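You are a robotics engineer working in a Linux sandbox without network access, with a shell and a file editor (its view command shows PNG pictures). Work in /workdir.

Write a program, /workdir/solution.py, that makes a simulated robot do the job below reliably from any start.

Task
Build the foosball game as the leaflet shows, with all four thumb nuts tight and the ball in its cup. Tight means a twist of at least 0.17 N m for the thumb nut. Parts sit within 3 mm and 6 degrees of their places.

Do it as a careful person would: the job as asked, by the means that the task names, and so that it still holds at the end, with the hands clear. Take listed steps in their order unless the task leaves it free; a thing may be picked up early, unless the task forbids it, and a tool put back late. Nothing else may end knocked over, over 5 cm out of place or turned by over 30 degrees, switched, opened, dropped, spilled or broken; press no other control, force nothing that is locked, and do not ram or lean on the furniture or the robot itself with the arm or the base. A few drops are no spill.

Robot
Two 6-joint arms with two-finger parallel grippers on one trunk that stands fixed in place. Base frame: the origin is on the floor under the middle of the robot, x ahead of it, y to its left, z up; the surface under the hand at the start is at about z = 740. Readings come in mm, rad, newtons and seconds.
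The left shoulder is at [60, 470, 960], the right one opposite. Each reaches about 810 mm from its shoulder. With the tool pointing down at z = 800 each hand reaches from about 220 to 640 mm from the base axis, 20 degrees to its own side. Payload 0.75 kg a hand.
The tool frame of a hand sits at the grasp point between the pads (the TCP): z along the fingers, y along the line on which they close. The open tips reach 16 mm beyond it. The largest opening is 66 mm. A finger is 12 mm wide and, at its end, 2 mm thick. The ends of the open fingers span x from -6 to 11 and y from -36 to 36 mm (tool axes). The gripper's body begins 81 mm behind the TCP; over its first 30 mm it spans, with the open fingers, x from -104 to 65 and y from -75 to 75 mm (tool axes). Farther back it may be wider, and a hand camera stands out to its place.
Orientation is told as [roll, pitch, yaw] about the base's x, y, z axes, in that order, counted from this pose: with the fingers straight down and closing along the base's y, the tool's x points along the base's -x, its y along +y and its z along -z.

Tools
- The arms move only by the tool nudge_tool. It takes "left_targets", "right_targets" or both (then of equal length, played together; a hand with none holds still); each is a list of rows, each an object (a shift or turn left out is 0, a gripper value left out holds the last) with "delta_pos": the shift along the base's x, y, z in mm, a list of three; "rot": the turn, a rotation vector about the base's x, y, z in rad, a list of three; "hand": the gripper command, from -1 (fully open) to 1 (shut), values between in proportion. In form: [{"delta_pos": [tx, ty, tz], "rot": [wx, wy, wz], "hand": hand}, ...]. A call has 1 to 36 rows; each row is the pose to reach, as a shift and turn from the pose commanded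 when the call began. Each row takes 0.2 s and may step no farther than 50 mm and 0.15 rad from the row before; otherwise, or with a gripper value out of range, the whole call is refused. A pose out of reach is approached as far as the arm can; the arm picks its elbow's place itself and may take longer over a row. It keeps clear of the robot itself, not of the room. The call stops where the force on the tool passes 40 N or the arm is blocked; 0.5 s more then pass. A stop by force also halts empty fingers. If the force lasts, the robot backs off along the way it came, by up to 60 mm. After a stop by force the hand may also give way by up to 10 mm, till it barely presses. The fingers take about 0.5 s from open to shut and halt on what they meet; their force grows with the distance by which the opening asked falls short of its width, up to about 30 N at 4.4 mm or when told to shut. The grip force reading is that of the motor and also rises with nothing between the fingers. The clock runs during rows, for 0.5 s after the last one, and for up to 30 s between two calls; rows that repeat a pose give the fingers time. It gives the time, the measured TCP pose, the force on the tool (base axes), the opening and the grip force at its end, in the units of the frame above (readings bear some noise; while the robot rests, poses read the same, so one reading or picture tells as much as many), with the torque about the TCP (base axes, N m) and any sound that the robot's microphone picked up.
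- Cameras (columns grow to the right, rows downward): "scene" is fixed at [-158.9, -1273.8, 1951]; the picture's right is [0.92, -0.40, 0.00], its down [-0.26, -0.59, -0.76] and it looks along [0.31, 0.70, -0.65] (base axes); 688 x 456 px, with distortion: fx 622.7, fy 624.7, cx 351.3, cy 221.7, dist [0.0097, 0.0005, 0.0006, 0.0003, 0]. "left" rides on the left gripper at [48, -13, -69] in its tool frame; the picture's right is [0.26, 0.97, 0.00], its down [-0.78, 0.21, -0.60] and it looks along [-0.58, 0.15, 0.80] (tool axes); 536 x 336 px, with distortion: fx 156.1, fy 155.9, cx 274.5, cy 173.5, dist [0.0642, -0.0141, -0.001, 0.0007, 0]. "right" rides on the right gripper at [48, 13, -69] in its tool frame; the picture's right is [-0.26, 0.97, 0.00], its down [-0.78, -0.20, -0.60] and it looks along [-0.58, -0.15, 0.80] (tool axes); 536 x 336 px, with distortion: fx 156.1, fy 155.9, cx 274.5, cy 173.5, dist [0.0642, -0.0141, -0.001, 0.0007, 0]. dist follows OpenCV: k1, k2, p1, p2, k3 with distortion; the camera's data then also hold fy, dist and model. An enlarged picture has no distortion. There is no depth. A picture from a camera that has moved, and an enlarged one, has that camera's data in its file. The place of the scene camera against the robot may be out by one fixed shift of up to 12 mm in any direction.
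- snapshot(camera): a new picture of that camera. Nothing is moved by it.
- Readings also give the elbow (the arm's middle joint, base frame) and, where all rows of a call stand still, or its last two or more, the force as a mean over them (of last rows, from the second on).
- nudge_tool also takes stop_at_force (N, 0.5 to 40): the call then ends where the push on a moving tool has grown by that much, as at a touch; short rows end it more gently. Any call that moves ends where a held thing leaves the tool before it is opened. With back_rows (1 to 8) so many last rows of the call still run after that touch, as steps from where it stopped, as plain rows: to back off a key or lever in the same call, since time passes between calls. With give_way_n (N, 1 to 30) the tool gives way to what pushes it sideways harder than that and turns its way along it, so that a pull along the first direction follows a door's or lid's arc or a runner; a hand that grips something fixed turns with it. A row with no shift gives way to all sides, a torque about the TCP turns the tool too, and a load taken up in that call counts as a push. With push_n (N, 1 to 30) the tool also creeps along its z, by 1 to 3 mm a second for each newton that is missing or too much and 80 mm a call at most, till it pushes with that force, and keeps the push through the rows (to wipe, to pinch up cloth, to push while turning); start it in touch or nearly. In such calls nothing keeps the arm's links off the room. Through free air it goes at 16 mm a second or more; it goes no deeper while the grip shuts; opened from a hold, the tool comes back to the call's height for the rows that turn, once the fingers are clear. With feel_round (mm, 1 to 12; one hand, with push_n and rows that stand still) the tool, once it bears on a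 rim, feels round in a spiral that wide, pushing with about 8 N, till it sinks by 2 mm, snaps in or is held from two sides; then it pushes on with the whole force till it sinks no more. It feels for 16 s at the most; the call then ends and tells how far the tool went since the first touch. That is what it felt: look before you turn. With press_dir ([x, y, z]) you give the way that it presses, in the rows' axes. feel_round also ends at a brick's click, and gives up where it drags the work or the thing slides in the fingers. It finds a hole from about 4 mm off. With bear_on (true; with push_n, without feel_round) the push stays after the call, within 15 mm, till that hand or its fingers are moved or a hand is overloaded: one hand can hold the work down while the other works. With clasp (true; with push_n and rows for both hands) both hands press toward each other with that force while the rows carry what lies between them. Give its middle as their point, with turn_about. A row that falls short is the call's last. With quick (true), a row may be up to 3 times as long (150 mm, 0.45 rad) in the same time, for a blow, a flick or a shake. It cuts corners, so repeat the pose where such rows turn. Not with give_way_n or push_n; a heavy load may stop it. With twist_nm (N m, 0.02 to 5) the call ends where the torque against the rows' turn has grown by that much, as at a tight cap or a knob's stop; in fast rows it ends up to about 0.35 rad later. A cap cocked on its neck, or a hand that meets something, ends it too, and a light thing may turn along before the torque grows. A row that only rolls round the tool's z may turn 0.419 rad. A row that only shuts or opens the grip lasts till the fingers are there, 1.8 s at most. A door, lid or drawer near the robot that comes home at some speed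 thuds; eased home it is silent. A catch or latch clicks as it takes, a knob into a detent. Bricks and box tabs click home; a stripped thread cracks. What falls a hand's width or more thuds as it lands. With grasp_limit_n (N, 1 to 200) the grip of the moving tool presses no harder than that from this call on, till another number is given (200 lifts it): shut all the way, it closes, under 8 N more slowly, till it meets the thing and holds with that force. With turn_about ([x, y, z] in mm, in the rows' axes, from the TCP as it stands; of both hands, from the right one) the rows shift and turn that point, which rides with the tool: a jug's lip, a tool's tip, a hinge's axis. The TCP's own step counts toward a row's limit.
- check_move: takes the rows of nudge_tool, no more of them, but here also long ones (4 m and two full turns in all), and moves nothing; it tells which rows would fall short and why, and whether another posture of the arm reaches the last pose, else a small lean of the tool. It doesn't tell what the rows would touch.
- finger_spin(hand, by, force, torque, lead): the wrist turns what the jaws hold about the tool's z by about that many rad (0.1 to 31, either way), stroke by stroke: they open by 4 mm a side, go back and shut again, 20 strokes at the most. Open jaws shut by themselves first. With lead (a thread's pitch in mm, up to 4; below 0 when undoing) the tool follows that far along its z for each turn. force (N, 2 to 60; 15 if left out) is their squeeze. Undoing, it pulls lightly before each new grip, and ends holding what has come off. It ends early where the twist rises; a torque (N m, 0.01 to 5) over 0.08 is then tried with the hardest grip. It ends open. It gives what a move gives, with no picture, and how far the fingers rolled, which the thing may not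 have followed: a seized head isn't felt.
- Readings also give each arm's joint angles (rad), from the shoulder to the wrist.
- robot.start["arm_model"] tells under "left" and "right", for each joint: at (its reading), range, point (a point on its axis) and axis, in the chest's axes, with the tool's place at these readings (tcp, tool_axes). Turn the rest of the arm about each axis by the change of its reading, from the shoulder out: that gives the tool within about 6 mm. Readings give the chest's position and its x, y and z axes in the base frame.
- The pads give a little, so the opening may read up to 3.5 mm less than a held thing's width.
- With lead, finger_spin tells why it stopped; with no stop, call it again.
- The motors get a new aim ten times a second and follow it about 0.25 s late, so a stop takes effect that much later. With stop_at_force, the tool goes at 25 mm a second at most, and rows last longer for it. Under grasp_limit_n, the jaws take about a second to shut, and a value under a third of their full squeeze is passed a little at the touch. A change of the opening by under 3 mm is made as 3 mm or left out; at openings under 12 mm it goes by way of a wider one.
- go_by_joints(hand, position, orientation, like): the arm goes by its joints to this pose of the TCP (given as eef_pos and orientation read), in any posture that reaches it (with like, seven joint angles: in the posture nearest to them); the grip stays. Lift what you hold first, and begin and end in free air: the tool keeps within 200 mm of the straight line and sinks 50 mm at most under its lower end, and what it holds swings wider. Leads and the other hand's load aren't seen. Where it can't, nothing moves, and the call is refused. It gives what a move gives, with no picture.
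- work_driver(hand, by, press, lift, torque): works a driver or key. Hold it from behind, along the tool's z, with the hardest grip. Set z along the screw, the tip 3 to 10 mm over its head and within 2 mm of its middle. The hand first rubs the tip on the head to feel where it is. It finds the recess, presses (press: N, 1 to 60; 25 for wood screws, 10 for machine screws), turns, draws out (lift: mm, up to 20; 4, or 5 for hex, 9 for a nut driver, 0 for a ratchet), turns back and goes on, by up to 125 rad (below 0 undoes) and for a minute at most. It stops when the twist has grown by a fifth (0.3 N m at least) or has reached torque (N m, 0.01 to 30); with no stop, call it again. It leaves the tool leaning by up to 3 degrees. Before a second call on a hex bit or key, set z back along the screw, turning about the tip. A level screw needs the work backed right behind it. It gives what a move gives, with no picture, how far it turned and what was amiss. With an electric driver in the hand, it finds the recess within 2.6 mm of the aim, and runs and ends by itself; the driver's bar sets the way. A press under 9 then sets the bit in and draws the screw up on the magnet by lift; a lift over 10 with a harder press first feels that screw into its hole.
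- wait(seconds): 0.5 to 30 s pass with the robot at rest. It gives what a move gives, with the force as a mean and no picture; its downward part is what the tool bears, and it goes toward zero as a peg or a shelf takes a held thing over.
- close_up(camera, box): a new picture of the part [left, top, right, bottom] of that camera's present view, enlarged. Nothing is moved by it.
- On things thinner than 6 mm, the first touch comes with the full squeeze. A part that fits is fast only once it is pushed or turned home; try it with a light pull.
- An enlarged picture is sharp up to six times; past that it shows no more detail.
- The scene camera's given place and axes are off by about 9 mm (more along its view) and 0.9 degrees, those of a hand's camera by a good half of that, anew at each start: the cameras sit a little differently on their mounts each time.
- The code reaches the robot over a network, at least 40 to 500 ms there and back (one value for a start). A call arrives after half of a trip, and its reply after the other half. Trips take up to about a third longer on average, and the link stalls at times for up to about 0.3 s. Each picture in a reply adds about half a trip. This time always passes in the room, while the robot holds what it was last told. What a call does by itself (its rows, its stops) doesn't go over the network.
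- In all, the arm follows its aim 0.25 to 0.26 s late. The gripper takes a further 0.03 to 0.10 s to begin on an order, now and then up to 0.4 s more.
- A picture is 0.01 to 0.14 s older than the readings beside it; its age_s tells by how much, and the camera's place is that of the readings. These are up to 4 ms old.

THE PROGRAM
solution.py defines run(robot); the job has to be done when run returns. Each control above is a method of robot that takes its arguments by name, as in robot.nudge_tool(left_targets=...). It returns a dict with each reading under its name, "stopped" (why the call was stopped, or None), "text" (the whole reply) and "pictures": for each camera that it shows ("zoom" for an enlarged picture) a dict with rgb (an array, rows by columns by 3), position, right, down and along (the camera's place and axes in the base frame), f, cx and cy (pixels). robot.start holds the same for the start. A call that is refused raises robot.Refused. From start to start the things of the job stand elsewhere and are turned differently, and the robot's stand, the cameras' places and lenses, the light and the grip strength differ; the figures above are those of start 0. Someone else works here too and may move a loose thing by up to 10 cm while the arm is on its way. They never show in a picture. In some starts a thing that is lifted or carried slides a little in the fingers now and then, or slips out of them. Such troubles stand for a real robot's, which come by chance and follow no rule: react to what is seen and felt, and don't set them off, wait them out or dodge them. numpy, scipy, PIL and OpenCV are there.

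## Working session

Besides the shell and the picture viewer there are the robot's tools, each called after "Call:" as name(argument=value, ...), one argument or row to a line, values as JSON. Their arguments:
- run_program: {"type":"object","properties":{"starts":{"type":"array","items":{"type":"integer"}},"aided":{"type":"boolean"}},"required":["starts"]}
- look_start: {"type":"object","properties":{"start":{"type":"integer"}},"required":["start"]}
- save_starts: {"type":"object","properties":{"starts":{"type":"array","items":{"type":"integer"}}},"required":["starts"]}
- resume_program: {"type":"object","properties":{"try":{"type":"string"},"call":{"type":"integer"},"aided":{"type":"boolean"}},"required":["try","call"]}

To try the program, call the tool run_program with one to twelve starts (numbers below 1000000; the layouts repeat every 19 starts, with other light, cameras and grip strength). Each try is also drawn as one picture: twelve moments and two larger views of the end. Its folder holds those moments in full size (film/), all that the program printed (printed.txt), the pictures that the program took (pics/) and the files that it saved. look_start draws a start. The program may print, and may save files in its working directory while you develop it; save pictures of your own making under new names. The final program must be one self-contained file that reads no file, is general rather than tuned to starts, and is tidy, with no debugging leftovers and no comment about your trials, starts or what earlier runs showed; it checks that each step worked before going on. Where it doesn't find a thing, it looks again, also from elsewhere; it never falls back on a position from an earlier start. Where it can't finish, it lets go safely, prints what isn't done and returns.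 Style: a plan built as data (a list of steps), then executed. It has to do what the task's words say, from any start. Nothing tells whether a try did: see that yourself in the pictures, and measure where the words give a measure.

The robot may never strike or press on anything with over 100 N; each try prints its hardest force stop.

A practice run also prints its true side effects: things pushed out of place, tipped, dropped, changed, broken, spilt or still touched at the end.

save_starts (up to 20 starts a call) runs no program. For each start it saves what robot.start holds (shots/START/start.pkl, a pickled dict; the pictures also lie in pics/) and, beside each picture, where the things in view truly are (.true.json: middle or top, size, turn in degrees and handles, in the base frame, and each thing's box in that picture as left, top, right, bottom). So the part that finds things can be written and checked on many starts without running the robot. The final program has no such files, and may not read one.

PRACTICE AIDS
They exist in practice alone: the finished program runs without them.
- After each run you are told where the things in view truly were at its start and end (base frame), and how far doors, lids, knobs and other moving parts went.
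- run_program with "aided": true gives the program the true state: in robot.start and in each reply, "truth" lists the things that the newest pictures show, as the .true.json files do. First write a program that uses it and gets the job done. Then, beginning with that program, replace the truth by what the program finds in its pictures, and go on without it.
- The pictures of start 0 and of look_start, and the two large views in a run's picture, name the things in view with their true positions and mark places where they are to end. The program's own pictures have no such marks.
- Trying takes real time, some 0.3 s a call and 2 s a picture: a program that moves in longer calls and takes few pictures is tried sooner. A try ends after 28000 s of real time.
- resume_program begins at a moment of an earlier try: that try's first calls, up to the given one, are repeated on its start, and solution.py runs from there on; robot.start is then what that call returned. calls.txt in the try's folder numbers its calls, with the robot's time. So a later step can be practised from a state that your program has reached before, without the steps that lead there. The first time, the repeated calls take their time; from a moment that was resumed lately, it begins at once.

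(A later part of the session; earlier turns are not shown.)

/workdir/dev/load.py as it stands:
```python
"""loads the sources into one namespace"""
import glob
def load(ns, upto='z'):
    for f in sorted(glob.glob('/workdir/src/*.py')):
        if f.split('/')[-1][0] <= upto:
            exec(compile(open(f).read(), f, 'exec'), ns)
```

```bash
cd /workdir && cat src/k_legs.py src/l_station.py dev/harness.py dev/stub.py
```

```text
# ---------------------------------------------------------------- choosing grasps

STEEPEST, STEEPEST_RIGHTING = 37 * DEG, 46 * DEG
RELAY_COST = 3.0


class Grasps:
    """Tool poses in a thing's frame, with the width between the fingers and a cost for each."""

    def __init__(self, tools, widths, costs):
        self.tools, self.widths, self.costs = np.array(tools), np.array(widths, float), np.array(costs, float)


@functools.lru_cache(maxsize=None)
def grasps_of(kind):
    rows = []
    for (point, line, width, cost), side, angle in itertools.product(kind.grips, SIDES, range(0, 360, 9)):
        upright = -unit(EZ - line * line[2]) if abs(line[2]) < 0.999 else EY
        fingers = turn(line * angle * DEG) @ upright
        rotation = np.column_stack([np.cross(side * line, fingers), side * line, fingers])
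        if (kind.rests @ fingers).min() > -math.cos(STEEPEST_RIGHTING) and kind is not BALL:
            continue
        for beyond, extra in ((8.0, 0.0), (4.5, 0.3)):
            tool = pose(point - rotation @ (PAD - EZ * beyond), rotation)
            points = apply(tool, np.vstack([opened(width + 3), BODY_POINTS]))
            if kind.shape.clearance(points, 2).min() > 0.5:
                x, _, z = (apply(inverse(tool), np.reshape(kind.marks, (-1, 3))) - CAMERA).T
                unseen = len(x) and not ((x < 0.08 * z) & (x > -0.45 * z)).any()
                rows.append((tool, width, cost + extra + 1.5 * unseen))
    return Grasps(*zip(*rows))


class Ends:
    """For each grasp, the best of some poses of a thing: its cost, the pose, and the opening to use there."""

    def __init__(self, arm, grasps, poses, costs, relief, wanted=True, steepest=STEEPEST):
        upright = -np.einsum("pk,gk->pg", poses[:, 2, :3], grasps.tools[:, :3, 2])
        place, grasp = np.nonzero((upright > math.cos(steepest)) & wanted)
        tools = poses[place] @ grasps.tools[grasp]
        cost = np.broadcast_to(costs, len(poses))[place] + 0.8 * (np.arccos(upright[place, grasp].clip(0, 1)) / (25 * DEG)) ** 2
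        if arm:
            room = np.minimum(arm.room(tools), arm.room(pose(EZ * 30) @ tools) + 3)
            cost = np.where(room > 0, cost + np.maximum(0, 1 - room / 14), np.inf)
        keep = np.isfinite(cost)
        place, grasp, tools, cost = place[keep], grasp[keep], tools[keep], cost[keep]
        openings = np.minimum(grasps.widths[grasp] + [[11.0], [5.0]], OPEN)
        near = np.array([snags(relief, tools, openings[0]), snags(relief, tools, openings[1]) + 0.7])
        cost, opening = cost + near.min(0), np.choose(near.argmin(0), openings)
        self.all = grasp, tools, cost
        order = np.argsort(-cost)
        self.cost, self.opening = np.full(len(grasps.tools), np.inf), np.zeros(len(grasps.tools))
        self.pose = np.zeros_like(grasps.tools)
        self.cost[grasp[order]], self.opening[grasp[order]], self.pose[grasp[order]] = cost[order], opening[order], poses[place[order]]

    @property
    def possible(self):
        return np.isfinite(self.cost)


class Leg:
    """One arm takes a thing with one grasp and puts it down: in its seat if `last`, else on the way."""

    def __init__(self, arm, thing, pick, drop, last, extra=0.0):
        grasps = grasps_of(thing.kind)
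        costs = grasps.costs + pick.cost + drop.cost
        k = costs.argmin()
        self.arm, self.thing, self.last, self.cost = arm, thing, last, costs[k] + extra
        self.grasp, self.width = grasps.tools[k], grasps.widths[k]
        self.start, self.end, self.openings = pick.pose[k], drop.pose[k], (pick.opening[k], drop.opening[k])


def seatings(kind, place):
    """The poses in which a thing may go into its seat, and their costs."""
    poses = (place @ kind.twins[:, None] @ kind.rolls).reshape(-1, 4, 4)
    return poses, 6 * (1 - poses[:, 2, 2])


@functools.lru_cache(maxsize=None)
def footprint(kind, rest):
    """Points under a resting thing: where it needs support, and where it needs room."""
    corners = apply(kind.resting(kind.rests[rest]), kind.shape.corners)[:, :2]
    low, high = corners.min(0), corners.max(0)
    middle, half = (low + high) / 2, (high - low) / 2
    return [np.pad(grid(*(np.linspace(m - h, m + h, int(h / 3) + 2) for m, h in zip(middle, size))), ((0, 0), (0, 1)))
            for size in (0.75 * half, half + 4)]


def spots(kind, rest, relief, preference, count):
    """Level places with room for a thing, the most preferred first, as poses of the support and costs."""
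    places = grid(np.arange(200, 720, 7.0), np.arange(-560, 561, 7.0))
    chance = np.random.default_rng(0)
    places = places[np.argsort(preference(places) + chance.uniform(0, 45, len(places)))[:6000]]
    frames = spins(24)[chance.integers(24, size=len(places))]
    frames[:, :2, 3] = places
    support, room = (carried(frames, points) for points in footprint(kind, rest))
    level, around = relief.under(support), relief.under(room, 2)
    frames[:, 2, 3] = level.max(1)
    good = (np.ptp(level, axis=1) < 1.5) & (around.max(1) < level.max(1) + 1.5) & (around.min(1) > TABLE - 5)
    good &= np.isin(np.rint((level.max(1) - TABLE) / 10), (0, 1, 3, 9))
    narrow = np.ptp(around, axis=1) > 3
    return list(zip(frames[good], 2.5 * narrow[good]))[:count]


def leanings(kind, rest, righting):
    """Poses in which a thing may be let go so that it comes to this rest, and their costs."""
    tilts = [np.zeros(3)] + [s * axis * angle * DEG for s in SIDES for axis in (EX, EY) for angle in (12, 24)] * righting
    poses = np.array([kind.resting(turn(tilt) @ kind.rests[rest]) for tilt in tilts])
    return (kind.twins[:, None] @ poses).reshape(-1, 4, 4), np.tile([norm(tilt) / (8 * DEG) for tilt in tilts], len(kind.twins))


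def plan_leg(arms, thing, seat, relief, avoid=(), relays=True):
    """The cheapest next leg that brings a thing to its seat (a pose), or nearer to it; or None.

    Grasps like those in `avoid` have failed before.
    """
    kind, grasps = thing.kind, grasps_of(thing.kind)
    righting = bool(thing.pose[2, 2] < 0.8)
    steepest = STEEPEST_RIGHTING if righting else STEEPEST
    picks = {arm: Ends(arm, grasps, thing.pose @ kind.twins, 0.0, relief, steepest=steepest) for arm in arms}
    for pick, failed in itertools.product(picks.values(), avoid):
        pick.cost += 2.0 * (np.abs(pick.pose @ grasps.tools - failed)[:, :3] < (0.3, 0.3, 0.3, 8)).all((1, 2))
    drops = {arm: Ends(arm, grasps, *seatings(kind, seat), relief) for arm in arms}
    legs = [Leg(arm, thing, picks[arm], drops[arm], True) for arm in arms]
    pairs = itertools.product((a for a in arms if picks[a].possible.any()), (a for a in arms if drops[a].possible.any()))
    for (first, second), rest in itertools.product(pairs, range(len(kind.rests))):
        if not relays or min(leg.cost for leg in legs) < RELAY_COST + 1.5:
            break
        if rest and kind.rests[rest][2] < thing.pose[2, 2] + 0.5:
            continue

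        def preference(places):
            stretch = sum(np.maximum(np.linalg.norm(places - arm.link.shoulder[:2], axis=1) - 530, 0) for arm in (first, second))
            return stretch + 0.1 * np.linalg.norm(places - thing.middle[:2], axis=1)

        poses, costs = leanings(kind, rest, righting)
        for count, (spot, narrow) in enumerate(spots(kind, rest, relief, preference, 60 if righting else 400)):
            if count > 20 and min(leg.cost for leg in legs) < RELAY_COST + 0.03 * count:
                break
            drop = Ends(first, grasps, spot @ poses, costs, relief, picks[first].possible, steepest)
            if drop.cost.min() < GRAZE:
                again = Ends(second, grasps, spot @ kind.resting(kind.rests[rest]) @ kind.twins, 0.0, relief, drops[second].possible)
                onward = min(Leg(second, thing, again, drops[second], True).cost, 10 + 3 * rest if righting else np.inf)
                legs.append(Leg(first, thing, picks[first], drop, False, RELAY_COST + narrow + onward))
    best = min(legs, key=lambda leg: leg.cost)
    return best if np.isfinite(best.cost) else None


# ---------------------------------------------------------------- where the cabinet should stand
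#
# The arms don't reach every seat where the cabinet first stands, so a hand draws it by a stud or pin.
# A station is the cabinet's centre, as a complex number, and its yaw.

TOW_STEP, TOW_REACH, TOW_RADIUS = 15.0, 655.0, 150.0
NUT_GRIP = 20.0


def flat(points):
    return points[..., 0] + 1j * points[..., 1]


def station_of(place):
    return np.array([flat(place[:3, 3])]), np.array([yaw_of(place)])


def towed(centres, yaws, pins, shifts):
    """The stations after pins are drawn by small shifts: the cabinet trails behind them on its feet."""
    levers = pins * np.exp(1j * yaws)
    turned = yaws + (levers.conjugate() * shifts).imag / (TOW_RADIUS ** 2 + np.abs(levers) ** 2)
    return centres + levers + shifts - pins * np.exp(1j * turned), turned


@functools.lru_cache(maxsize=None)
def ways_into(step):
    """The grasps, tool poses in the cabinet's frame and costs with which a step's thing can be seated."""
    frame = flat_pose(500, 0, TABLE)
    there = [(s.kind.shape, frame @ s.seat) for s in PLAN if s.stage <= step.stage and s is not step]
    grasps = grasps_of(step.kind)
    grasp, tools, costs = Ends(None, grasps, *seatings(step.kind, frame @ step.release), Relief([(CABINET, frame)] + there)).all
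    good = np.isfinite(costs)
    return grasp[good], inverse(frame) @ tools[good], (costs + grasps.costs[grasp])[good]


class Need:
    """What one piece of work costs at each station. Its options are (arm, wrists in the cabinet's frame, costs)."""

    def __init__(self, options):
        self.options = []
        for arm, wrists, costs in options:
            order = np.argsort(costs)
            kept = order[np.unique(np.rint(wrists[order, :2] / 22), axis=0, return_index=True)[1]]
            kept = kept[costs[kept] < costs.min() + 7]
            self.options.append((arm.link, wrists[kept], costs[kept]))

    @classmethod
    def to_seat(cls, step, arms, table, relay_cost):
        grasp, tools, costs = ways_into(step)
        kind, options = step.kind, []
        relay = np.full(len(grasps_of(kind).tools), relay_cost + (2 if kind.shape.reach < 100 else 7))
        scenes = [(thing.pose @ kind.twins, table.relief(thing)) for thing in table.loose if thing.kind is kind]
        for arm in arms:
            picks = np.min([relay] + [Ends(arm, grasps_of(kind), poses, 0.0, relief).cost for poses, relief in scenes], axis=0)
            options.append((arm, arm.link.wrist(tools) + EZ * 27, costs + picks[grasp]))
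        return cls(options)

    @classmethod
    def to_tighten(cls, step, arms):
        return cls([(arm, step.seat[None, :3, 3] + EZ * (NUT_GRIP + arm.link.hand), np.zeros(1)) for arm in arms])

    def cost(self, centres, yaws):
        best = np.full(len(centres), np.inf)
        for link, wrists, costs in self.options:
            across = np.abs(centres[:, None] + np.exp(1j * yaws)[:, None] * flat(wrists) - flat(link.shoulder))
            spare = link.longest - np.hypot(across, TABLE + wrists[:, 2] - link.shoulder[2])
            best = np.minimum(best, (costs + np.interp(spare, (-400, -3, 3, 18), (100, 25, 1.2, 0))).min(1))
        return best


class Hazards:
    """What it costs that the cabinet, with its rods, comes near other things or near the table's edge."""

    SIDE = np.r_[np.linspace(-147, 147, 25) + 85j, 147 + 1j * np.linspace(-85, 85, 14), 174 + 1j * np.linspace(-33, 33, 6),
                 160 + 33j, 160 - 33j]
    FOOT = np.array([147 + 85j, 122 + 85j, 147 + 60j, 122 + 60j])
    OUTLINES = ((5, np.r_[FOOT, -FOOT, FOOT.conj(), -FOOT.conj()]), (13, np.r_[SIDE, -SIDE]), (50, np.array([-10, 10]) - 112j),
                (63, flat(grid((-105, 35), (-160, -140, -120))) * np.array([[1], [-1]])))

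    def __init__(self, table):
        heights = table.relief(*table.assembly, *table.loose).layers[0]
        parts = Relief([thing.body for thing in table.loose if thing not in table.inside()]).layers[MARGINS.index(16)]
        heights[parts > Relief([]).layers[MARGINS.index(16)]] = np.inf
        self.edge, self.maps = table.edge, []
        for level, _ in self.OUTLINES:
            clear = (heights < TABLE + level).astype(np.uint8)
            outside, inside = (CELL * cv2.distanceTransform(mask, cv2.DIST_L2, 5) for mask in (clear, 1 - clear))
            self.maps.append(5 * np.exp(-outside / 4) + inside)

    def cost(self, centres, yaws):
        turns, worst = np.exp(1j * yaws)[:, None], []
        for (_, outline), prices in zip(self.OUTLINES, self.maps):
            cells = (centres[:, None] + turns * outline.ravel() - flat(MAP_ORIGIN)) / CELL + (0.5 + 0.5j)
            worst.append(prices[cells.real.astype(int).clip(0, MAP_SIZE[0] - 1), cells.imag.astype(int).clip(0, MAP_SIZE[1] - 1)].max(1))
        feet = centres[:, None] + turns * flat(block((-134.5, -72.5), (134.5, 72.5)))
        inset = (feet.real - self.edge[0] - self.edge[1] * feet.imag).min(1)
        return np.max(worst, axis=0) + np.interp(inset, (-100, 0, 8, 20), (200, 5, 0.6, 0))


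def plan_tow(table, arms, firm, later, pulls=0, held=None):
    """The first pull (pin, shift) of the best series of pulls, or None if the cabinet best stays.

    The firm needs have to be met; for the later ones it could be moved again.
    The more `pulls` have been made, the more another has to gain. `held` is a pin in the hand.
    """
    def burden(centres, yaws):
        return (sum(2 * need.cost(centres, yaws) for need in firm + [hazards])
                + sum(np.interp(need.cost(centres, yaws), (0, 7, 25, 100), (0, 7, 8, 16)) for need in later))

    hazards = Hazards(table)
    tops = apply(table.cabinet.pose, PINS)
    free = np.nonzero(table.relief().under(tops) < tops[:, 2] + 1)[0]
    moves = [(pin, TOW_STEP * np.exp(1j * heading * DEG)) for pin in free for heading in range(0, 360, 30)]
    centres, yaws = station_of(table.cabinet.pose)
    spent, firsts, seen = np.array([0.1 * pulls if pulls else 3.0]), None, {}
    best = burden(centres, yaws)[0] - 0.3, None
    for _ in range(10 if moves else 0):
        pins, shifts = (np.tile(column, len(centres)) for column in zip(*moves))
        centres, yaws, spent = (np.repeat(v, len(moves)) for v in (centres, yaws, spent))
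        spent = spent + (1.0 if firsts is not None else 1.0 * (pins != held))
        begin, reached = centres + flat(PINS[pins]) * np.exp(1j * yaws), []
        for count in range(1, 7):
            centres, yaws = towed(centres, yaws, flat(PINS[pins]), shifts)
            stretch = np.min([np.maximum(np.abs(begin - flat(arm.link.shoulder)),
                                         np.abs(begin + count * shifts - flat(arm.link.shoulder))) for arm in arms], axis=0)
            spent = spent + 0.1 + hazards.cost(centres, yaws) + np.where(stretch > TOW_REACH, 1e3, 0)
            first = np.c_[pins, count * shifts] if firsts is None else np.repeat(firsts, len(moves), 0)
            reached.append((centres, yaws, spent, first))
        centres, yaws, spent, firsts = map(np.concatenate, zip(*reached))
        cells = np.rint(np.c_[centres.real / 9, centres.imag / 9, yaws / (4 * DEG)]) @ (1, 1e3, 1e6)
        order = np.argsort(spent)
        order = order[spent[order] < min(best[0], 1e3)]
        kept = np.array([k for k in order[np.unique(cells[order], return_index=True)[1]] if spent[k] < seen.get(cells[k], 1e3)], int)
        if not len(kept):
            break
        seen.update(zip(cells[kept], spent[kept]))
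        totals = spent[kept] + burden(centres[kept], yaws[kept])
        kept = kept[np.argsort(totals)[:120]]
        centres, yaws, spent, firsts = centres[kept], yaws[kept], spent[kept], firsts[kept]
        if totals.min() < best[0]:
            best = totals.min(), (int(firsts[0, 0].real), firsts[0, 1])
            record("tow", None, total=best[0], spent=spent[0], goal=(centres[0], yaws[0]))
    return best[1]
"""dev runner: loads src as a module, logs record() calls, saves checkpoints, resumes from them"""
import sys,types,pickle,os,time,glob,io,traceback
sys.path.insert(0,'/workdir/dev')
from load import load
F=types.ModuleType('foos'); sys.modules['foos']=F; load(F.__dict__)
import numpy as np, cv2
np.set_printoptions(linewidth=250,suppress=True,precision=2)
def constants():
    C={}
    for k in F.PARTS+[F.FRAME,F.LEAFLET,F.TRAY,F.RACK,F.PIN]: C['K'+k.name]=k; C['S'+k.name]=k.shape
    for s in F.PLAN: C['P'+s.title]=s
    C['finger']=F.FINGER; C['shadow']=F.FINGER_SHADOW
    return C
class Stop(BaseException): pass
class Robot:
    def __init__(s,robot,n=0): s.r=robot; s.n=n; s.start=robot.start; s.Refused=robot.Refused; s.t=0; s.truth=None; s.last=None
    def __getattr__(s,name):
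        def call(**k):
            s.n+=1; r=getattr(s.r,name)(**k); s.t=r.get('time_s',s.t)
            if r.get('truth'): s.truth=r['truth']
            if name=='nudge_tool':
                s.last=r
                L=[l for l in r['text'].split('\n') if not l.startswith(('left_','right_','chest','time_s','truth'))]
                if r['stopped'] or r.get('sound'): log('reply',stopped=r['stopped'],sound=r.get('sound'))
            return r
        return call
R=None; N=[0]; LOG=None; HOOK=None
def dump(obj,path):
    ids={id(v):k for k,v in constants().items()}
    class P(pickle.Pickler):
        def persistent_id(s,o): return 'robot' if isinstance(o,Robot) else ids.get(id(o))
    P(open(path,'wb')).dump(obj)
def undump(path,robot=None):
    C=constants(); C['robot']=robot
    class U(pickle.Unpickler):
        def persistent_load(s,k): return C[k]
    return U(open(path,'rb')).load()
def fmt(v):
    if isinstance(v,np.ndarray) and v.shape==(4,4): return '(%.1f,%.1f,%.1f|%.0f t%.0f)'%(*v[:3,3],np.degrees(np.arctan2(v[1,0],v[0,0])),np.degrees(np.arccos(min(1,abs(v[2,2])))))
    if isinstance(v,np.ndarray) and v.shape==(6,): return str(v/([F.DEG]*3+[1]*3))
    if isinstance(v,(float,np.floating)): return '%.3f'%v if abs(v)<0.1 else '%.2f'%v
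    if isinstance(v,(complex,np.complexfloating)): return '(%.0f,%.0f)'%(v.real,v.imag)
    if isinstance(v,F.Kind): return v.name
    return str(v)
def log(tag,**info):
    LOG.write('c%d t%.0f %s %s\n'%(R.n,R.t,tag,' '.join('%s=%s'%(k,fmt(v)) for k,v in info.items()))); LOG.flush()
AIDED=[False]
def judge(b,final=False):
    """true offsets of the seated parts"""
    if not AIDED[0]: return
    T=R.snapshot(camera='scene').get('truth'); T=T['things'] if isinstance(T,dict) else T
    cab=[t for t in T if 'cabinet' in t['name']]
    if not cab: return
    c=F.flat_pose(*cab[0]['centre'][:2],740,cab[0]['yaw']*F.DEG)@F.pose((0,13.4,0)); out=[]
    for step in b.table.seated:
        want=F.apply(step.seat,step.kind.shape.middle); name={'rail':'side rail','ball':'yellow ball'}.get(step.kind.name,step.kind.name)
        ts=[(F.apply(F.inverse(c),t['centre'])-want,t) for t in T if t['name']==name]
        if not ts: continue
        d,t=min(ts,key=lambda x:np.linalg.norm(x[0]))
        if np.abs(d).max()>2.2 or t.get('tilt',0)>2: out.append('%s %s t%s'%(step.title,np.rint(d).astype(int).tolist(),t.get('tilt')))
    log('TRUTH',off='; '.join(out))
    if final: print('off:','; '.join(out))
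def record(tag,views,bodies=(),**info):
    if tag=='tow': return
    if tag=='checkpoint':
        b=info['builder']; judge(b); dump(b,'ck%d.pkl'%R.n); log('CHECKPOINT',done=len(b.done),cpu=int(time.process_time()))
        if HOOK: HOOK(tag,b)
        return
    if views is not None:
        views=views if isinstance(views,list) else [views]
        for v in views:
            if not hasattr(v,'file'):
                v.file='v%d.jpg'%N[0]; cv2.imwrite('rec/'+v.file,v.rgb[...,::-1],[1,96]); N[0]+=1
        rid=len(os.listdir('rec/i'))
        dump(dict(tag=tag,info=info,bodies=list(bodies),views=[dict(file=v.file,f=v.f,centre=v.centre,pose=v.pose,fingers=v.fingers,tint=v.tint) for v in views]),'rec/i/%d.pkl'%rid)
        info=dict(info,**({'at':bodies[0][1]} if len(bodies) and bodies[0][1] is not None else {})); tag='#%d %s'%(rid,tag)
    log(tag,**info)
    if HOOK: HOOK(tag,info)
F.record=record
def main(robot,resume=None,hook=None,body=None):
    """resume=(run folder, call)"""
    global R,LOG,HOOK
    os.makedirs('rec/i',exist_ok=True); LOG=open('log.txt','w'); HOOK=hook; R=Robot(robot,resume[1] if resume else 0)
    AIDED[0]='truth' in robot.start; b=None
    try:
        if resume:
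            b=undump('/workdir/runs/%s/ck%d.pkl'%resume,R); b.prepare=lambda: b.__dict__.pop('prepare')
            for a in b.arms: a.__dict__.setdefault('bias',np.zeros(6))
        else: b=F.Builder(R)
        if body: body(b)
        else:
            b.build(); print('left:',[s.title for s in b.waiting])
    except Stop: print('stopped')
    except Exception: print(traceback.format_exc()[-900:])
    if b is not None: judge(b,True); print('done',len(b.done))
    print('calls',R.n,'t',int(R.t),'cpu',int(time.process_time()))
import sys; sys.path.insert(0,'/workdir/dev')
import harness as H, builtins
H.F.print=lambda t: builtins.print(t.replace('; the commanded pose is now the measured one','').replace('stopped in row','row')[:110])
def hook(tag,x):
    if tag=='trouble':
        hook.n=getattr(hook,'n',0)+1
        if hook.n>=8: raise H.Stop()
def run(robot): H.main(robot,hook=hook)
```

```bash
cd /workdir && cat dev/tr.sh dev/lg.sh; for s in 2 8 9 12; do echo "== $s"; grep -nE "trouble|TRUTH|CHECKPOINT" runs/038_start$s/log.txt | cut -c1-200 | grep -vE "TRUTH off=$" | awk '{$1=$1};1' | sed -e 's/cpu=.*//' ; done
```

```text
#!/bin/bash
# tr.sh RUN [lines before] [first] [last]: the lines before each trouble
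d=$(ls -d /workdir/runs/$1* | tail -1)
grep -v "${SKIP:-dipped\|hauled\|kept\|CHECKP}" $d/log.txt | sed 's/at=//; s/count=[0-9.]* //; s/stopped in row.*grew.*/TWIST/; s/quality=/q=/; s/share=/s=/; s/kind=//; s/  */ /g; s/-0\. /0 /g; s/ t[0-9]* / /; s/text=//' | cut -c1-${W:-140} | awk -v B=${2:-5} -v F=${3:-1} -v L=${4:-99} '{buf[NR]=$0} / trouble /{n++; if(n>=F&&n<=L){for(i=(NR-B>last?NR-B:last+1);i<=NR;i++)print buf[i]; print "--"}; last=NR}'
#!/bin/bash
# lg.sh RUN [from] [to] : compact log
d=$(ls -d /workdir/runs/$1* | tail -1)
awk -v a=${2:-0} -v b=${3:-99999} '{c=substr($1,2)+0; if(c>=a&&c<=b)print}' $d/log.txt | grep -v ' cabinet share=0.[789]' | grep -v "${SKIP:-dipped}" | sed 's/at=//; s/count=[0-9.]* //; s/stopped in row.*grew.*one/TWIST/; s/quality=/q=/; s/share=/s=/; s/kind=//; s/  */ /g; s/-0\. /0 /g' | cut -c1-${W:-170}
== 2
46:c62 t92 CHECKPOINT done=0 
137:c165 t271 CHECKPOINT done=1 
201:c228 t366 TRUTH off=goal at the red end [1, 2, -1] t0
202:c228 t366 CHECKPOINT done=2 
228:c264 t417 TRUTH off=goal at the red end [1, 2, -1] t0
229:c264 t417 CHECKPOINT done=3 
251:c299 t469 TRUTH off=goal at the red end [1, 2, -1] t0; red keeper rod [-2, 1, 0] t9
252:c299 t469 CHECKPOINT done=4 
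275:c333 t516 TRUTH off=goal at the red end [1, 2, -1] t0; red keeper rod [-2, 1, 0] t9; blue keeper rod [-1, -2, 0] t9
276:c333 t516 CHECKPOINT done=5 
299:c366 t558 TRUTH off=goal at the red end [1, 2, -1] t0; red keeper rod [-2, 1, 0] t9; blue keeper rod [-1, -2, 0] t9; blue forward rod [-2, -2, 0] t9
300:c366 t558 CHECKPOINT done=6 
326:c403 t610 TRUTH off=goal at the red end [1, 2, -1] t0; red keeper rod [-2, 1, 0] t9; blue keeper rod [-1, -2, 0] t9; blue forward rod [-2, -2, 0] t9
327:c403 t610 CHECKPOINT done=7 
520:c637 t940 TRUTH off=red forward rod [-2, 3, 0] t9; red keeper rod [0, 2, 0] t9; blue keeper rod [-2, -3, 0] t9; blue forward rod [3, -2, 0] t9
521:c637 t940 CHECKPOINT done=8 
624:c777 t1137 TRUTH off=red forward rod [-2, 4, 0] t9; red keeper rod [-1, 3, 0] t9; blue keeper rod [-2, -2, 0] t9; blue forward rod [2, -2, 0] t9
625:c777 t1137 CHECKPOINT done=9 
711:c903 t1308 TRUTH off=red forward rod [-2, 4, 0] t9; red keeper rod [-1, 3, 0] t9; blue keeper rod [-1, -3, 0] t9; blue forward rod [2, -1, 0] t9
712:c903 t1308 CHECKPOINT done=10 
809:c1038 t1507 TRUTH off=red forward rod [-1, 5, 0] t9; red keeper rod [-1, 5, 0] t9; blue keeper rod [-1, -3, 0] t9; blue forward rod [2, 0, 0] t9
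810:c1038 t1507 CHECKPOINT done=11 
907:c1177 t1710 TRUTH off=red forward rod [-2, 5, 0] t9; red keeper rod [-2, 5, 0] t9; blue keeper rod [-2, -3, 0] t9; blue forward rod [1, 0, 0] t9
908:c1177 t1710 CHECKPOINT done=12 
935:c1213 t1758 TRUTH off=red forward rod [-2, 5, 0] t9; red keeper rod [-2, 5, 0] t9; blue keeper rod [-2, -3, 0] t9; blue forward rod [1, 0, 0] t9
936:c1213 t1758 CHECKPOINT done=13 
939:c1215 t1762 trouble text=no hand can bring a red score bar to its seat
943:c1224 t1787 trouble text=no hand can bring a red score bar to its seat
957:c1248 t1827 trouble text=no hand can bring a red score bar to its seat
1244:c1539 t2145 trouble text=the left hand is not near its aim
1250:c1550 t2159 trouble text=the left hand is not near its aim
1258:c1564 t2176 trouble text=the left hand is not near its aim
1264:c1573 t2186 trouble text=the red score bar is not where it was
1265:c1578 t2194 TRUTH off=red forward rod [1, 5, 0] t9; red keeper rod [-2, 3, 0] t9; blue keeper rod [-3, -8, 0] t9; blue forward rod [2, -2, 0] t9
== 8
56:c87 t169 CHECKPOINT done=0 
131:c172 t312 CHECKPOINT done=1 
152:c203 t382 trouble text=the goal is not as it was
165:c224 t438 trouble text=the fingers did not get the goal
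229:c311 t590 trouble text=the goal is not in its seat
326:c439 t785 TRUTH off=goal at the blue end [-304, 0, -1] t180; goal at the red end [0, 0, -1] t180
327:c439 t785 CHECKPOINT done=2 
337:c453 t814 trouble text=the left arm was stopped: stopped in row 5 (left hand): the held thing left the tool; the commanded pose is now the measured one
362:c491 t864 TRUTH off=goal at the red end [0, 0, -1] t180; red keeper rod [-1, 3, 0] t5
363:c491 t864 CHECKPOINT done=3 
387:c526 t914 TRUTH off=goal at the red end [0, 0, -1] t180; red keeper rod [-1, 3, 0] t5; red forward rod [0, 2, 0] t1
388:c526 t914 CHECKPOINT done=4 
412:c561 t964 TRUTH off=goal at the red end [0, 0, -1] t180; red keeper rod [-1, 3, 0] t5; red forward rod [1, 2, 0] t9; blue forward rod [-2, 1, 0] t9
413:c561 t964 CHECKPOINT done=5 
448:c602 t1024 trouble text=the blue keeper rod is not in its seat
454:c614 t1040 TRUTH off=goal at the red end [0, 0, -1] t180; red keeper rod [-1, 3, 0] t5; red forward rod [1, 2, 0] t9; blue forward rod [-2, 1, 0] t9; blue keeper rod [4, 1, 1] t23
455:c614 t1040 CHECKPOINT done=6 
609:c720 t1176 trouble text=the rail would not go in
632:c761 t1237 TRUTH off=goal at the red end [0, 0, -1] t180; red keeper rod [-1, 3, 0] t9; red forward rod [1, 2, 0] t9; blue forward rod [-2, 1, 0] t9; blue keeper rod [4, 1, 1] t21
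633:c761 t1237 CHECKPOINT done=7 
659:c798 t1290 TRUTH off=goal at the red end [0, 0, -1] t180; red keeper rod [-1, 3, 0] t9; red forward rod [1, 2, 0] t9; blue forward rod [-2, 1, 0] t9; blue keeper rod [4, 1, 1] t21
660:c798 t1290 CHECKPOINT done=8 
761:c948 t1510 TRUTH off=goal at the red end [-1, 1, -1] t180; red keeper rod [-2, 6, 0] t9; red forward rod [1, 3, 0] t9; blue forward rod [-2, 1, 0] t9; blue keeper rod [2, 2, 0] t9
762:c948 t1510 CHECKPOINT done=9 
836:c1068 t1685 TRUTH off=goal at the red end [-1, 0, -1] t180; red keeper rod [-2, 5, 0] t9; red forward rod [1, 3, 0] t9; blue forward rod [-3, 1, 0] t9; blue keeper rod [1, 2, 0] t9
837:c1068 t1685 CHECKPOINT done=10 
942:c1207 t1892 TRUTH off=goal at the red end [-1, 1, -1] t180; red keeper rod [-2, 6, 0] t9; red forward rod [1, 2, 0] t9; blue forward rod [-2, 1, 0] t9; blue keeper rod [2, 1, 0] t9
943:c1207 t1892 CHECKPOINT done=11 
1016:c1323 t2070 trouble text=the cabinet is not where it was
1050:c1383 t2169 TRUTH off=goal at the red end [0, -1, -1] t180; red keeper rod [2, 3, 0] t9; red forward rod [2, 4, 0] t9; blue forward rod [1, 1, 0] t9; blue keeper rod [2, 9, 0] t9
1051:c1383 t2169 CHECKPOINT done=12 
1078:c1418 t2220 TRUTH off=goal at the red end [0, -1, -1] t180; red keeper rod [2, 3, 0] t9; red forward rod [2, 4, 0] t9; blue forward rod [1, 1, 0] t9; blue keeper rod [2, 9, 0] t9
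1079:c1418 t2220 CHECKPOINT done=13 
1102:c1451 t2261 TRUTH off=goal at the red end [0, -1, -1] t180; red keeper rod [2, 3, 0] t9; red forward rod [2, 4, 0] t9; blue forward rod [1, 1, 0] t9; blue keeper rod [2, 9, 0] t9
1103:c1451 t2261 CHECKPOINT done=14 
1110:c1459 t2274 trouble text=the fingers did not get the ball
1111:c1460 t2274 TRUTH off=goal at the red end [0, -1, -1] t180; red keeper rod [2, 3, 0] t9; red forward rod [2, 4, 0] t9; blue forward rod [1, 1, 0] t9; blue keeper rod [2, 9, 0] t9
== 9
56:c87 t167 CHECKPOINT done=0 
256:c326 t519 CHECKPOINT done=1 
311:c401 t638 CHECKPOINT done=2 
334:c435 t676 TRUTH off=red keeper rod [0, 4, 0] t4
335:c435 t676 CHECKPOINT done=3 
361:c471 t729 TRUTH off=red keeper rod [0, 4, 0] t4; red forward rod [2, 3, 0] t9
362:c471 t729 CHECKPOINT done=4 
385:c505 t772 TRUTH off=red keeper rod [0, 4, 0] t4; red forward rod [2, 3, 0] t9; blue forward rod [1, 1, 0] t4
386:c505 t772 CHECKPOINT done=5 
409:c540 t816 TRUTH off=red keeper rod [0, 4, 0] t4; red forward rod [2, 3, 0] t9; blue forward rod [1, 1, 0] t5; blue keeper rod [4, 1, 1] t16
410:c540 t816 CHECKPOINT done=6 
434:c574 t857 TRUTH off=red keeper rod [0, 4, 0] t4; red forward rod [2, 3, 0] t9; blue forward rod [1, 1, 0] t5; blue keeper rod [4, 1, 1] t16
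435:c574 t857 CHECKPOINT done=7 
470:c611 t905 TRUTH off=red keeper rod [0, 4, 0] t4; red forward rod [2, 3, 0] t9; blue forward rod [1, 1, 0] t5; blue keeper rod [4, 1, 1] t16
471:c611 t905 CHECKPOINT done=8 
550:c740 t1088 trouble text=the cabinet is not where it was
571:c773 t1132 TRUTH off=red keeper rod [-1, 3, 0] t9; red forward rod [1, 3, 0] t9; blue forward rod [-3, 0, 0] t9; blue keeper rod [1, 1, 0] t9
572:c773 t1132 CHECKPOINT done=9 
651:c899 t1309 TRUTH off=red keeper rod [-1, 4, 0] t9; red forward rod [1, 3, 0] t9; blue forward rod [-2, -1, 0] t9; blue keeper rod [1, 0, 0] t9
652:c899 t1309 CHECKPOINT done=10 
733:c1027 t1487 TRUTH off=red keeper rod [-1, 5, 0] t9; red forward rod [1, 3, 0] t9; blue forward rod [-1, 0, 0] t9; blue keeper rod [2, 0, 0] t9
734:c1027 t1487 CHECKPOINT done=11 
770:c1065 t1532 trouble text=the thumb nut is not where it was
806:c1138 t1671 trouble text=no hand can bring a thumb nut to its seat
819:c1160 t1703 trouble text=no hand can bring a thumb nut to its seat
832:c1175 t1745 trouble text=the fingers did not get the thumb nut
842:c1188 t1775 trouble text=the thumb nut is not as it was
921:c1320 t1951 TRUTH off=red keeper rod [-1, 9, 0] t9; red forward rod [2, 4, 0] t9; blue forward rod [2, 5, 0] t9; blue keeper rod [2, 2, 0] t9
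922:c1320 t1951 CHECKPOINT done=12 
925:c1323 t1960 trouble text=no hand can bring a red score bar to its seat
1040:c1465 t2137 TRUTH off=red keeper rod [-2, 11, 0] t9; red forward rod [-2, 3, 0] t9; blue forward rod [2, 4, 0] t9; blue keeper rod [1, 1, 0] t9
1041:c1465 t2137 CHECKPOINT done=13 
1067:c1501 t2178 TRUTH off=red keeper rod [-2, 11, 0] t9; red forward rod [-2, 3, 0] t9; blue forward rod [2, 4, 0] t9; blue keeper rod [1, 1, 0] t9
1068:c1501 t2178 CHECKPOINT done=14 
1091:c1538 t2230 TRUTH off=red keeper rod [-2, 11, 0] t9; red forward rod [-2, 3, 0] t9; blue forward rod [2, 4, 0] t9; blue keeper rod [1, 1, 0] t9
== 12
56:c88 t197 CHECKPOINT done=0 
276:c352 t610 CHECKPOINT done=1 
324:c423 t723 CHECKPOINT done=2 
351:c457 t778 TRUTH off=red keeper rod [-2, 0, 0] t9
352:c457 t778 CHECKPOINT done=3 
377:c490 t827 TRUTH off=red keeper rod [-2, 0, 0] t9; red forward rod [-2, -2, 0] t9
378:c490 t827 CHECKPOINT done=4 
401:c523 t874 TRUTH off=red keeper rod [-2, 0, 0] t9; red forward rod [-2, -2, 0] t9; blue keeper rod [-1, -4, 0] t9
402:c523 t874 CHECKPOINT done=5 
429:c558 t930 TRUTH off=red keeper rod [-2, 0, 0] t9; red forward rod [-2, -2, 0] t9; blue keeper rod [-1, -4, 0] t9; blue forward rod [-1, -3, 0] t2
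430:c558 t930 CHECKPOINT done=6 
439:c571 t958 trouble text=the rail can't be seated as it is held
501:c633 t1076 trouble text=the rail is not in its seat
524:c663 t1135 trouble text=the rail does not sit in the fingers as it should
552:c703 t1191 trouble text=the rail is not in its seat
599:c770 t1286 TRUTH off=red keeper rod [-1, -1, 0] t9; red forward rod [1, -2, 0] t9; blue keeper rod [1, 8, 0] t9; blue forward rod [1, 5, 0] t9; rail on the plain side [-1, 0, 0] t180
600:c770 t1286 CHECKPOINT done=7 
602:c772 t1293 trouble text=no hand can bring a rail to its seat
605:c779 t1305 trouble text=no hand can bring a rail to its seat
608:c786 t1316 trouble text=no hand can bring a rail to its seat
611:c793 t1326 trouble text=no hand can bring a rail to its seat
612:c794 t1326 TRUTH off=red keeper rod [-1, -1, 0] t9; red forward rod [1, -2, 0] t9; blue keeper rod [1, 8, 0] t9; blue forward rod [1, 5, 0] t9; rail on the plain side [-1, 0, 0] t180
```

```bash
cd /workdir && ls start0 start0/pics shots/0 shots/0/pics 2>/dev/null; python3 - <<'E'
import json,glob
f=glob.glob('/workdir/shots/0/pics/*scene*.true.json')[0]
d=json.load(open(f))
T=d['things'] if isinstance(d,dict) else d
if isinstance(d,dict): print({k:v for k,v in d.items() if k!='things'})
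for t in T: print({k:v for k,v in t.items() if k not in('box',)})
E
for s in 0 2 6 8 9 12; do echo "== $s"; grep -E " seated " runs/038_start$s/log.txt | sed -n '3,8p' | cut -c1-120; done
```

```text
shots/0:
pics
start.pkl

shots/0/pics:
000_left.json
000_left.png
000_left.true.json
000_right.json
000_right.png
000_right.true.json
000_scene.json
000_scene.png
000_scene.true.json

start0:
pics

start0/pics:
000_left.json
000_left.png
000_right.json
000_right.png
000_scene.json
000_scene.png
{'time_s': 0.0}
{'name': 'foosball cabinet', 'centre': [446.0, -6.0, 791.0], 'size': [348.0, 197.0, 103.0], 'yaw': -179.0, 'tilt': 0, 'foot_top_z': [740.0, 843.0]}
{'name': 'red keeper rod', 'centre': [369.0, 383.0, 787.0], 'size': [17.0, 270.0, 62.0], 'yaw': -90.0, 'tilt': 9, 'foot_top_z': [755.0, 819.0]}
{'name': 'blue forward rod', 'centre': [403.0, 444.0, 771.0], 'size': [17.0, 270.0, 62.0], 'yaw': -79.0, 'tilt': 0, 'foot_top_z': [740.0, 802.0]}
{'name': 'red forward rod', 'centre': [369.0, 278.0, 787.0], 'size': [17.0, 270.0, 62.0], 'yaw': -90.0, 'tilt': 0, 'foot_top_z': [756.0, 818.0]}
{'name': 'blue keeper rod', 'centre': [415.0, 225.0, 787.0], 'size': [17.0, 270.0, 62.0], 'yaw': 90.0, 'tilt': 9, 'foot_top_z': [755.0, 819.0]}
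{'name': 'side rail', 'centre': [468.0, -196.0, 746.0], 'size': [294.0, 18.0, 12.0], 'yaw': 1.0, 'tilt': 0, 'foot_top_z': [740.0, 752.0]}
{'name': 'goal', 'centre': [378.0, -340.0, 773.0], 'size': [32.0, 54.0, 50.0], 'yaw': -90.0, 'tilt': 0, 'foot_top_z': [748.0, 798.0]}
{'name': 'red score bar', 'centre': [442.0, -373.0, 760.0], 'size': [16.0, 108.0, 25.0], 'yaw': 0.0, 'tilt': 0, 'foot_top_z': [748.0, 773.0]}
{'name': 'side rail', 'centre': [400.0, -287.0, 762.0], 'size': [294.0, 18.0, 12.0], 'yaw': 0.0, 'tilt': 0, 'foot_top_z': [756.0, 768.0]}
{'name': 'goal', 'centre': [378.0, -406.0, 773.0], 'size': [32.0, 54.0, 50.0], 'yaw': -90.0, 'tilt': 0, 'foot_top_z': [748.0, 798.0]}
{'name': 'blue score bar', 'centre': [488.0, -373.0, 760.0], 'size': [16.0, 108.0, 25.0], 'yaw': 0.0, 'tilt': 0, 'foot_top_z': [748.0, 773.0]}
{'name': 'yellow ball', 'centre': [535.0, -370.0, 758.0], 'size': [18.0, 18.0, 18.0], 'yaw': -90.0, 'tilt': 0, 'foot_top_z': [749.0, 767.0]}
{'name': 'thumb nut', 'centre': [308.0, -450.0, 750.0], 'size': [24.0, 24.0, 16.0], 'yaw': -9.0, 'tilt': 14, 'foot_top_z': [739.0, 761.0]}
{'name': 'thumb nut', 'centre': [272.0, -398.0, 756.0], 'size': [24.0, 24.0, 16.0], 'yaw': -90.0, 'tilt': 0, 'foot_top_z': [748.0, 764.0]}
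{'name': 'thumb nut', 'centre': [317.0, -342.0, 756.0], 'size': [24.0, 24.0, 16.0], 'yaw': -90.0, 'tilt': 0, 'foot_top_z': [748.0, 764.0]}
{'name': 'thumb nut', 'centre': [543.0, -448.0, 751.0], 'size': [24.0, 24.0, 16.0], 'yaw': 123.0, 'tilt': 48, 'foot_top_z': [734.0, 768.0]}
== 0
c261 t440 seated miss=[[-0.8, -1.3, 0.4], [-0.8, -1.0, 0.3]] share=0.88
c297 t493 seated miss=[[-1.1, -0.5, 0.9], [-1.1, -0.2, 1.6]] share=0.68
c365 t595 seated miss=[[-1.1, 0.6, -0.2], [-1.1, 0.1, 1.6]] share=0.67
c398 t636 seated miss=[[-1.7, 0.8, 1.1], [-1.7, -0.6, 0.7]] share=0.69
c434 t682 seated miss=[[0.4, 0.6, 1.1], [0.4, 0.1, 0.5]] share=0.67
c471 t738 seated miss=[[0.5, -0.6, 0.7], [0.5, -0.8, 0.5]] share=0.82
== 2
c263 t417 seated miss=[[0.1, 0.7, 0.2], [0.1, 0.7, 1.1]] share=0.79
c298 t469 seated miss=[[-1.2, 0.0, 0.5], [-1.2, -0.6, 1.5]] share=0.59
c332 t516 seated miss=[[0.9, 0.3, 0.7], [0.9, -0.3, 0.5]] share=0.71
c365 t558 seated miss=[[0.9, -0.4, 0.9], [0.9, -0.3, 0.8]] share=0.78
c402 t610 seated miss=[[0.7, 0.1, 0.7], [0.7, 0.1, 1.0]] share=0.75
c636 t940 seated miss=[[0.6, 1.0, 0.6], [0.6, 1.0, 0.9]] share=0.81
== 6
c265 t490 trouble text=the goal can't be seated as it is held
c299 t538 trouble text=the goal can't be seated as it is held
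c378 t646 seated miss=[[-0.1, -0.7, -0.1], [-0.1, -0.2, -0.1]] share=0.76
c414 t696 seated miss=[[0.7, -0.4, 0.5], [0.7, -0.4, 1.3]] share=0.70
c448 t738 seated miss=[[-1.7, 0.5, 1.1], [-1.7, -0.0, 1.2]] share=0.72
c483 t782 seated miss=[[-0.4, 0.2, 0.8], [-0.4, 0.4, 0.9]] share=0.77
== 8
c324 t621 seated miss=[[-5.5, 0.7, 4.0], [-5.9, -0.6, -1.1]] share=0.76
c438 t785 seated miss=[[-0.6, -0.6, -0.0], [-0.6, -0.4, -0.4]] share=0.74
c490 t864 seated miss=[[1.9, 0.4, 0.2], [1.9, -1.1, 0.6]] share=0.68
c525 t914 seated miss=[[1.1, -0.2, 1.0], [1.1, 0.2, 0.6]] share=0.70
c560 t964 seated miss=[[-1.0, 0.3, 0.9], [-1.0, -0.7, 1.4]] share=0.70
c602 t1024 seated miss=[[0.0, 0.0, 0.0], [0.0, 0.0, 0.0]] share=0.43
== 9
c434 t676 seated miss=[[1.9, 0.4, 0.5], [1.9, -1.0, 0.2]] share=0.61
c470 t729 seated miss=[[1.7, -0.1, 0.0], [1.7, -0.0, 0.8]] share=0.71
c504 t772 seated miss=[[-1.2, 0.6, 1.0], [-1.2, 0.2, 1.3]] share=0.67
c539 t816 seated miss=[[0.0, 0.0, 0.0], [0.0, 0.0, 0.0]] share=0.48
c573 t857 seated miss=[[-0.5, 1.1, 1.1], [-0.5, 1.3, 0.4]] share=0.79
c610 t905 seated miss=[[0.5, -0.3, 0.2], [0.5, -0.1, 0.5]] share=0.82
== 12
c456 t778 seated miss=[[-1.4, -0.3, -0.1], [-1.4, -0.3, 0.6]] share=0.61
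c489 t827 seated miss=[[-2.0, 0.1, 0.9], [-2.0, 0.2, 1.1]] share=0.75
c522 t874 seated miss=[[2.3, -0.1, 0.9], [2.3, -0.5, 1.4]] share=0.69
c557 t930 seated miss=[[1.9, 0.7, 0.8], [1.9, -1.0, 1.8]] share=0.76
c571 t958 trouble text=the rail can't be seated as it is held
c633 t1076 seated miss=[[0.0, 0.0, 0.0], [0.0, 0.0, 0.0]] share=0.24
```

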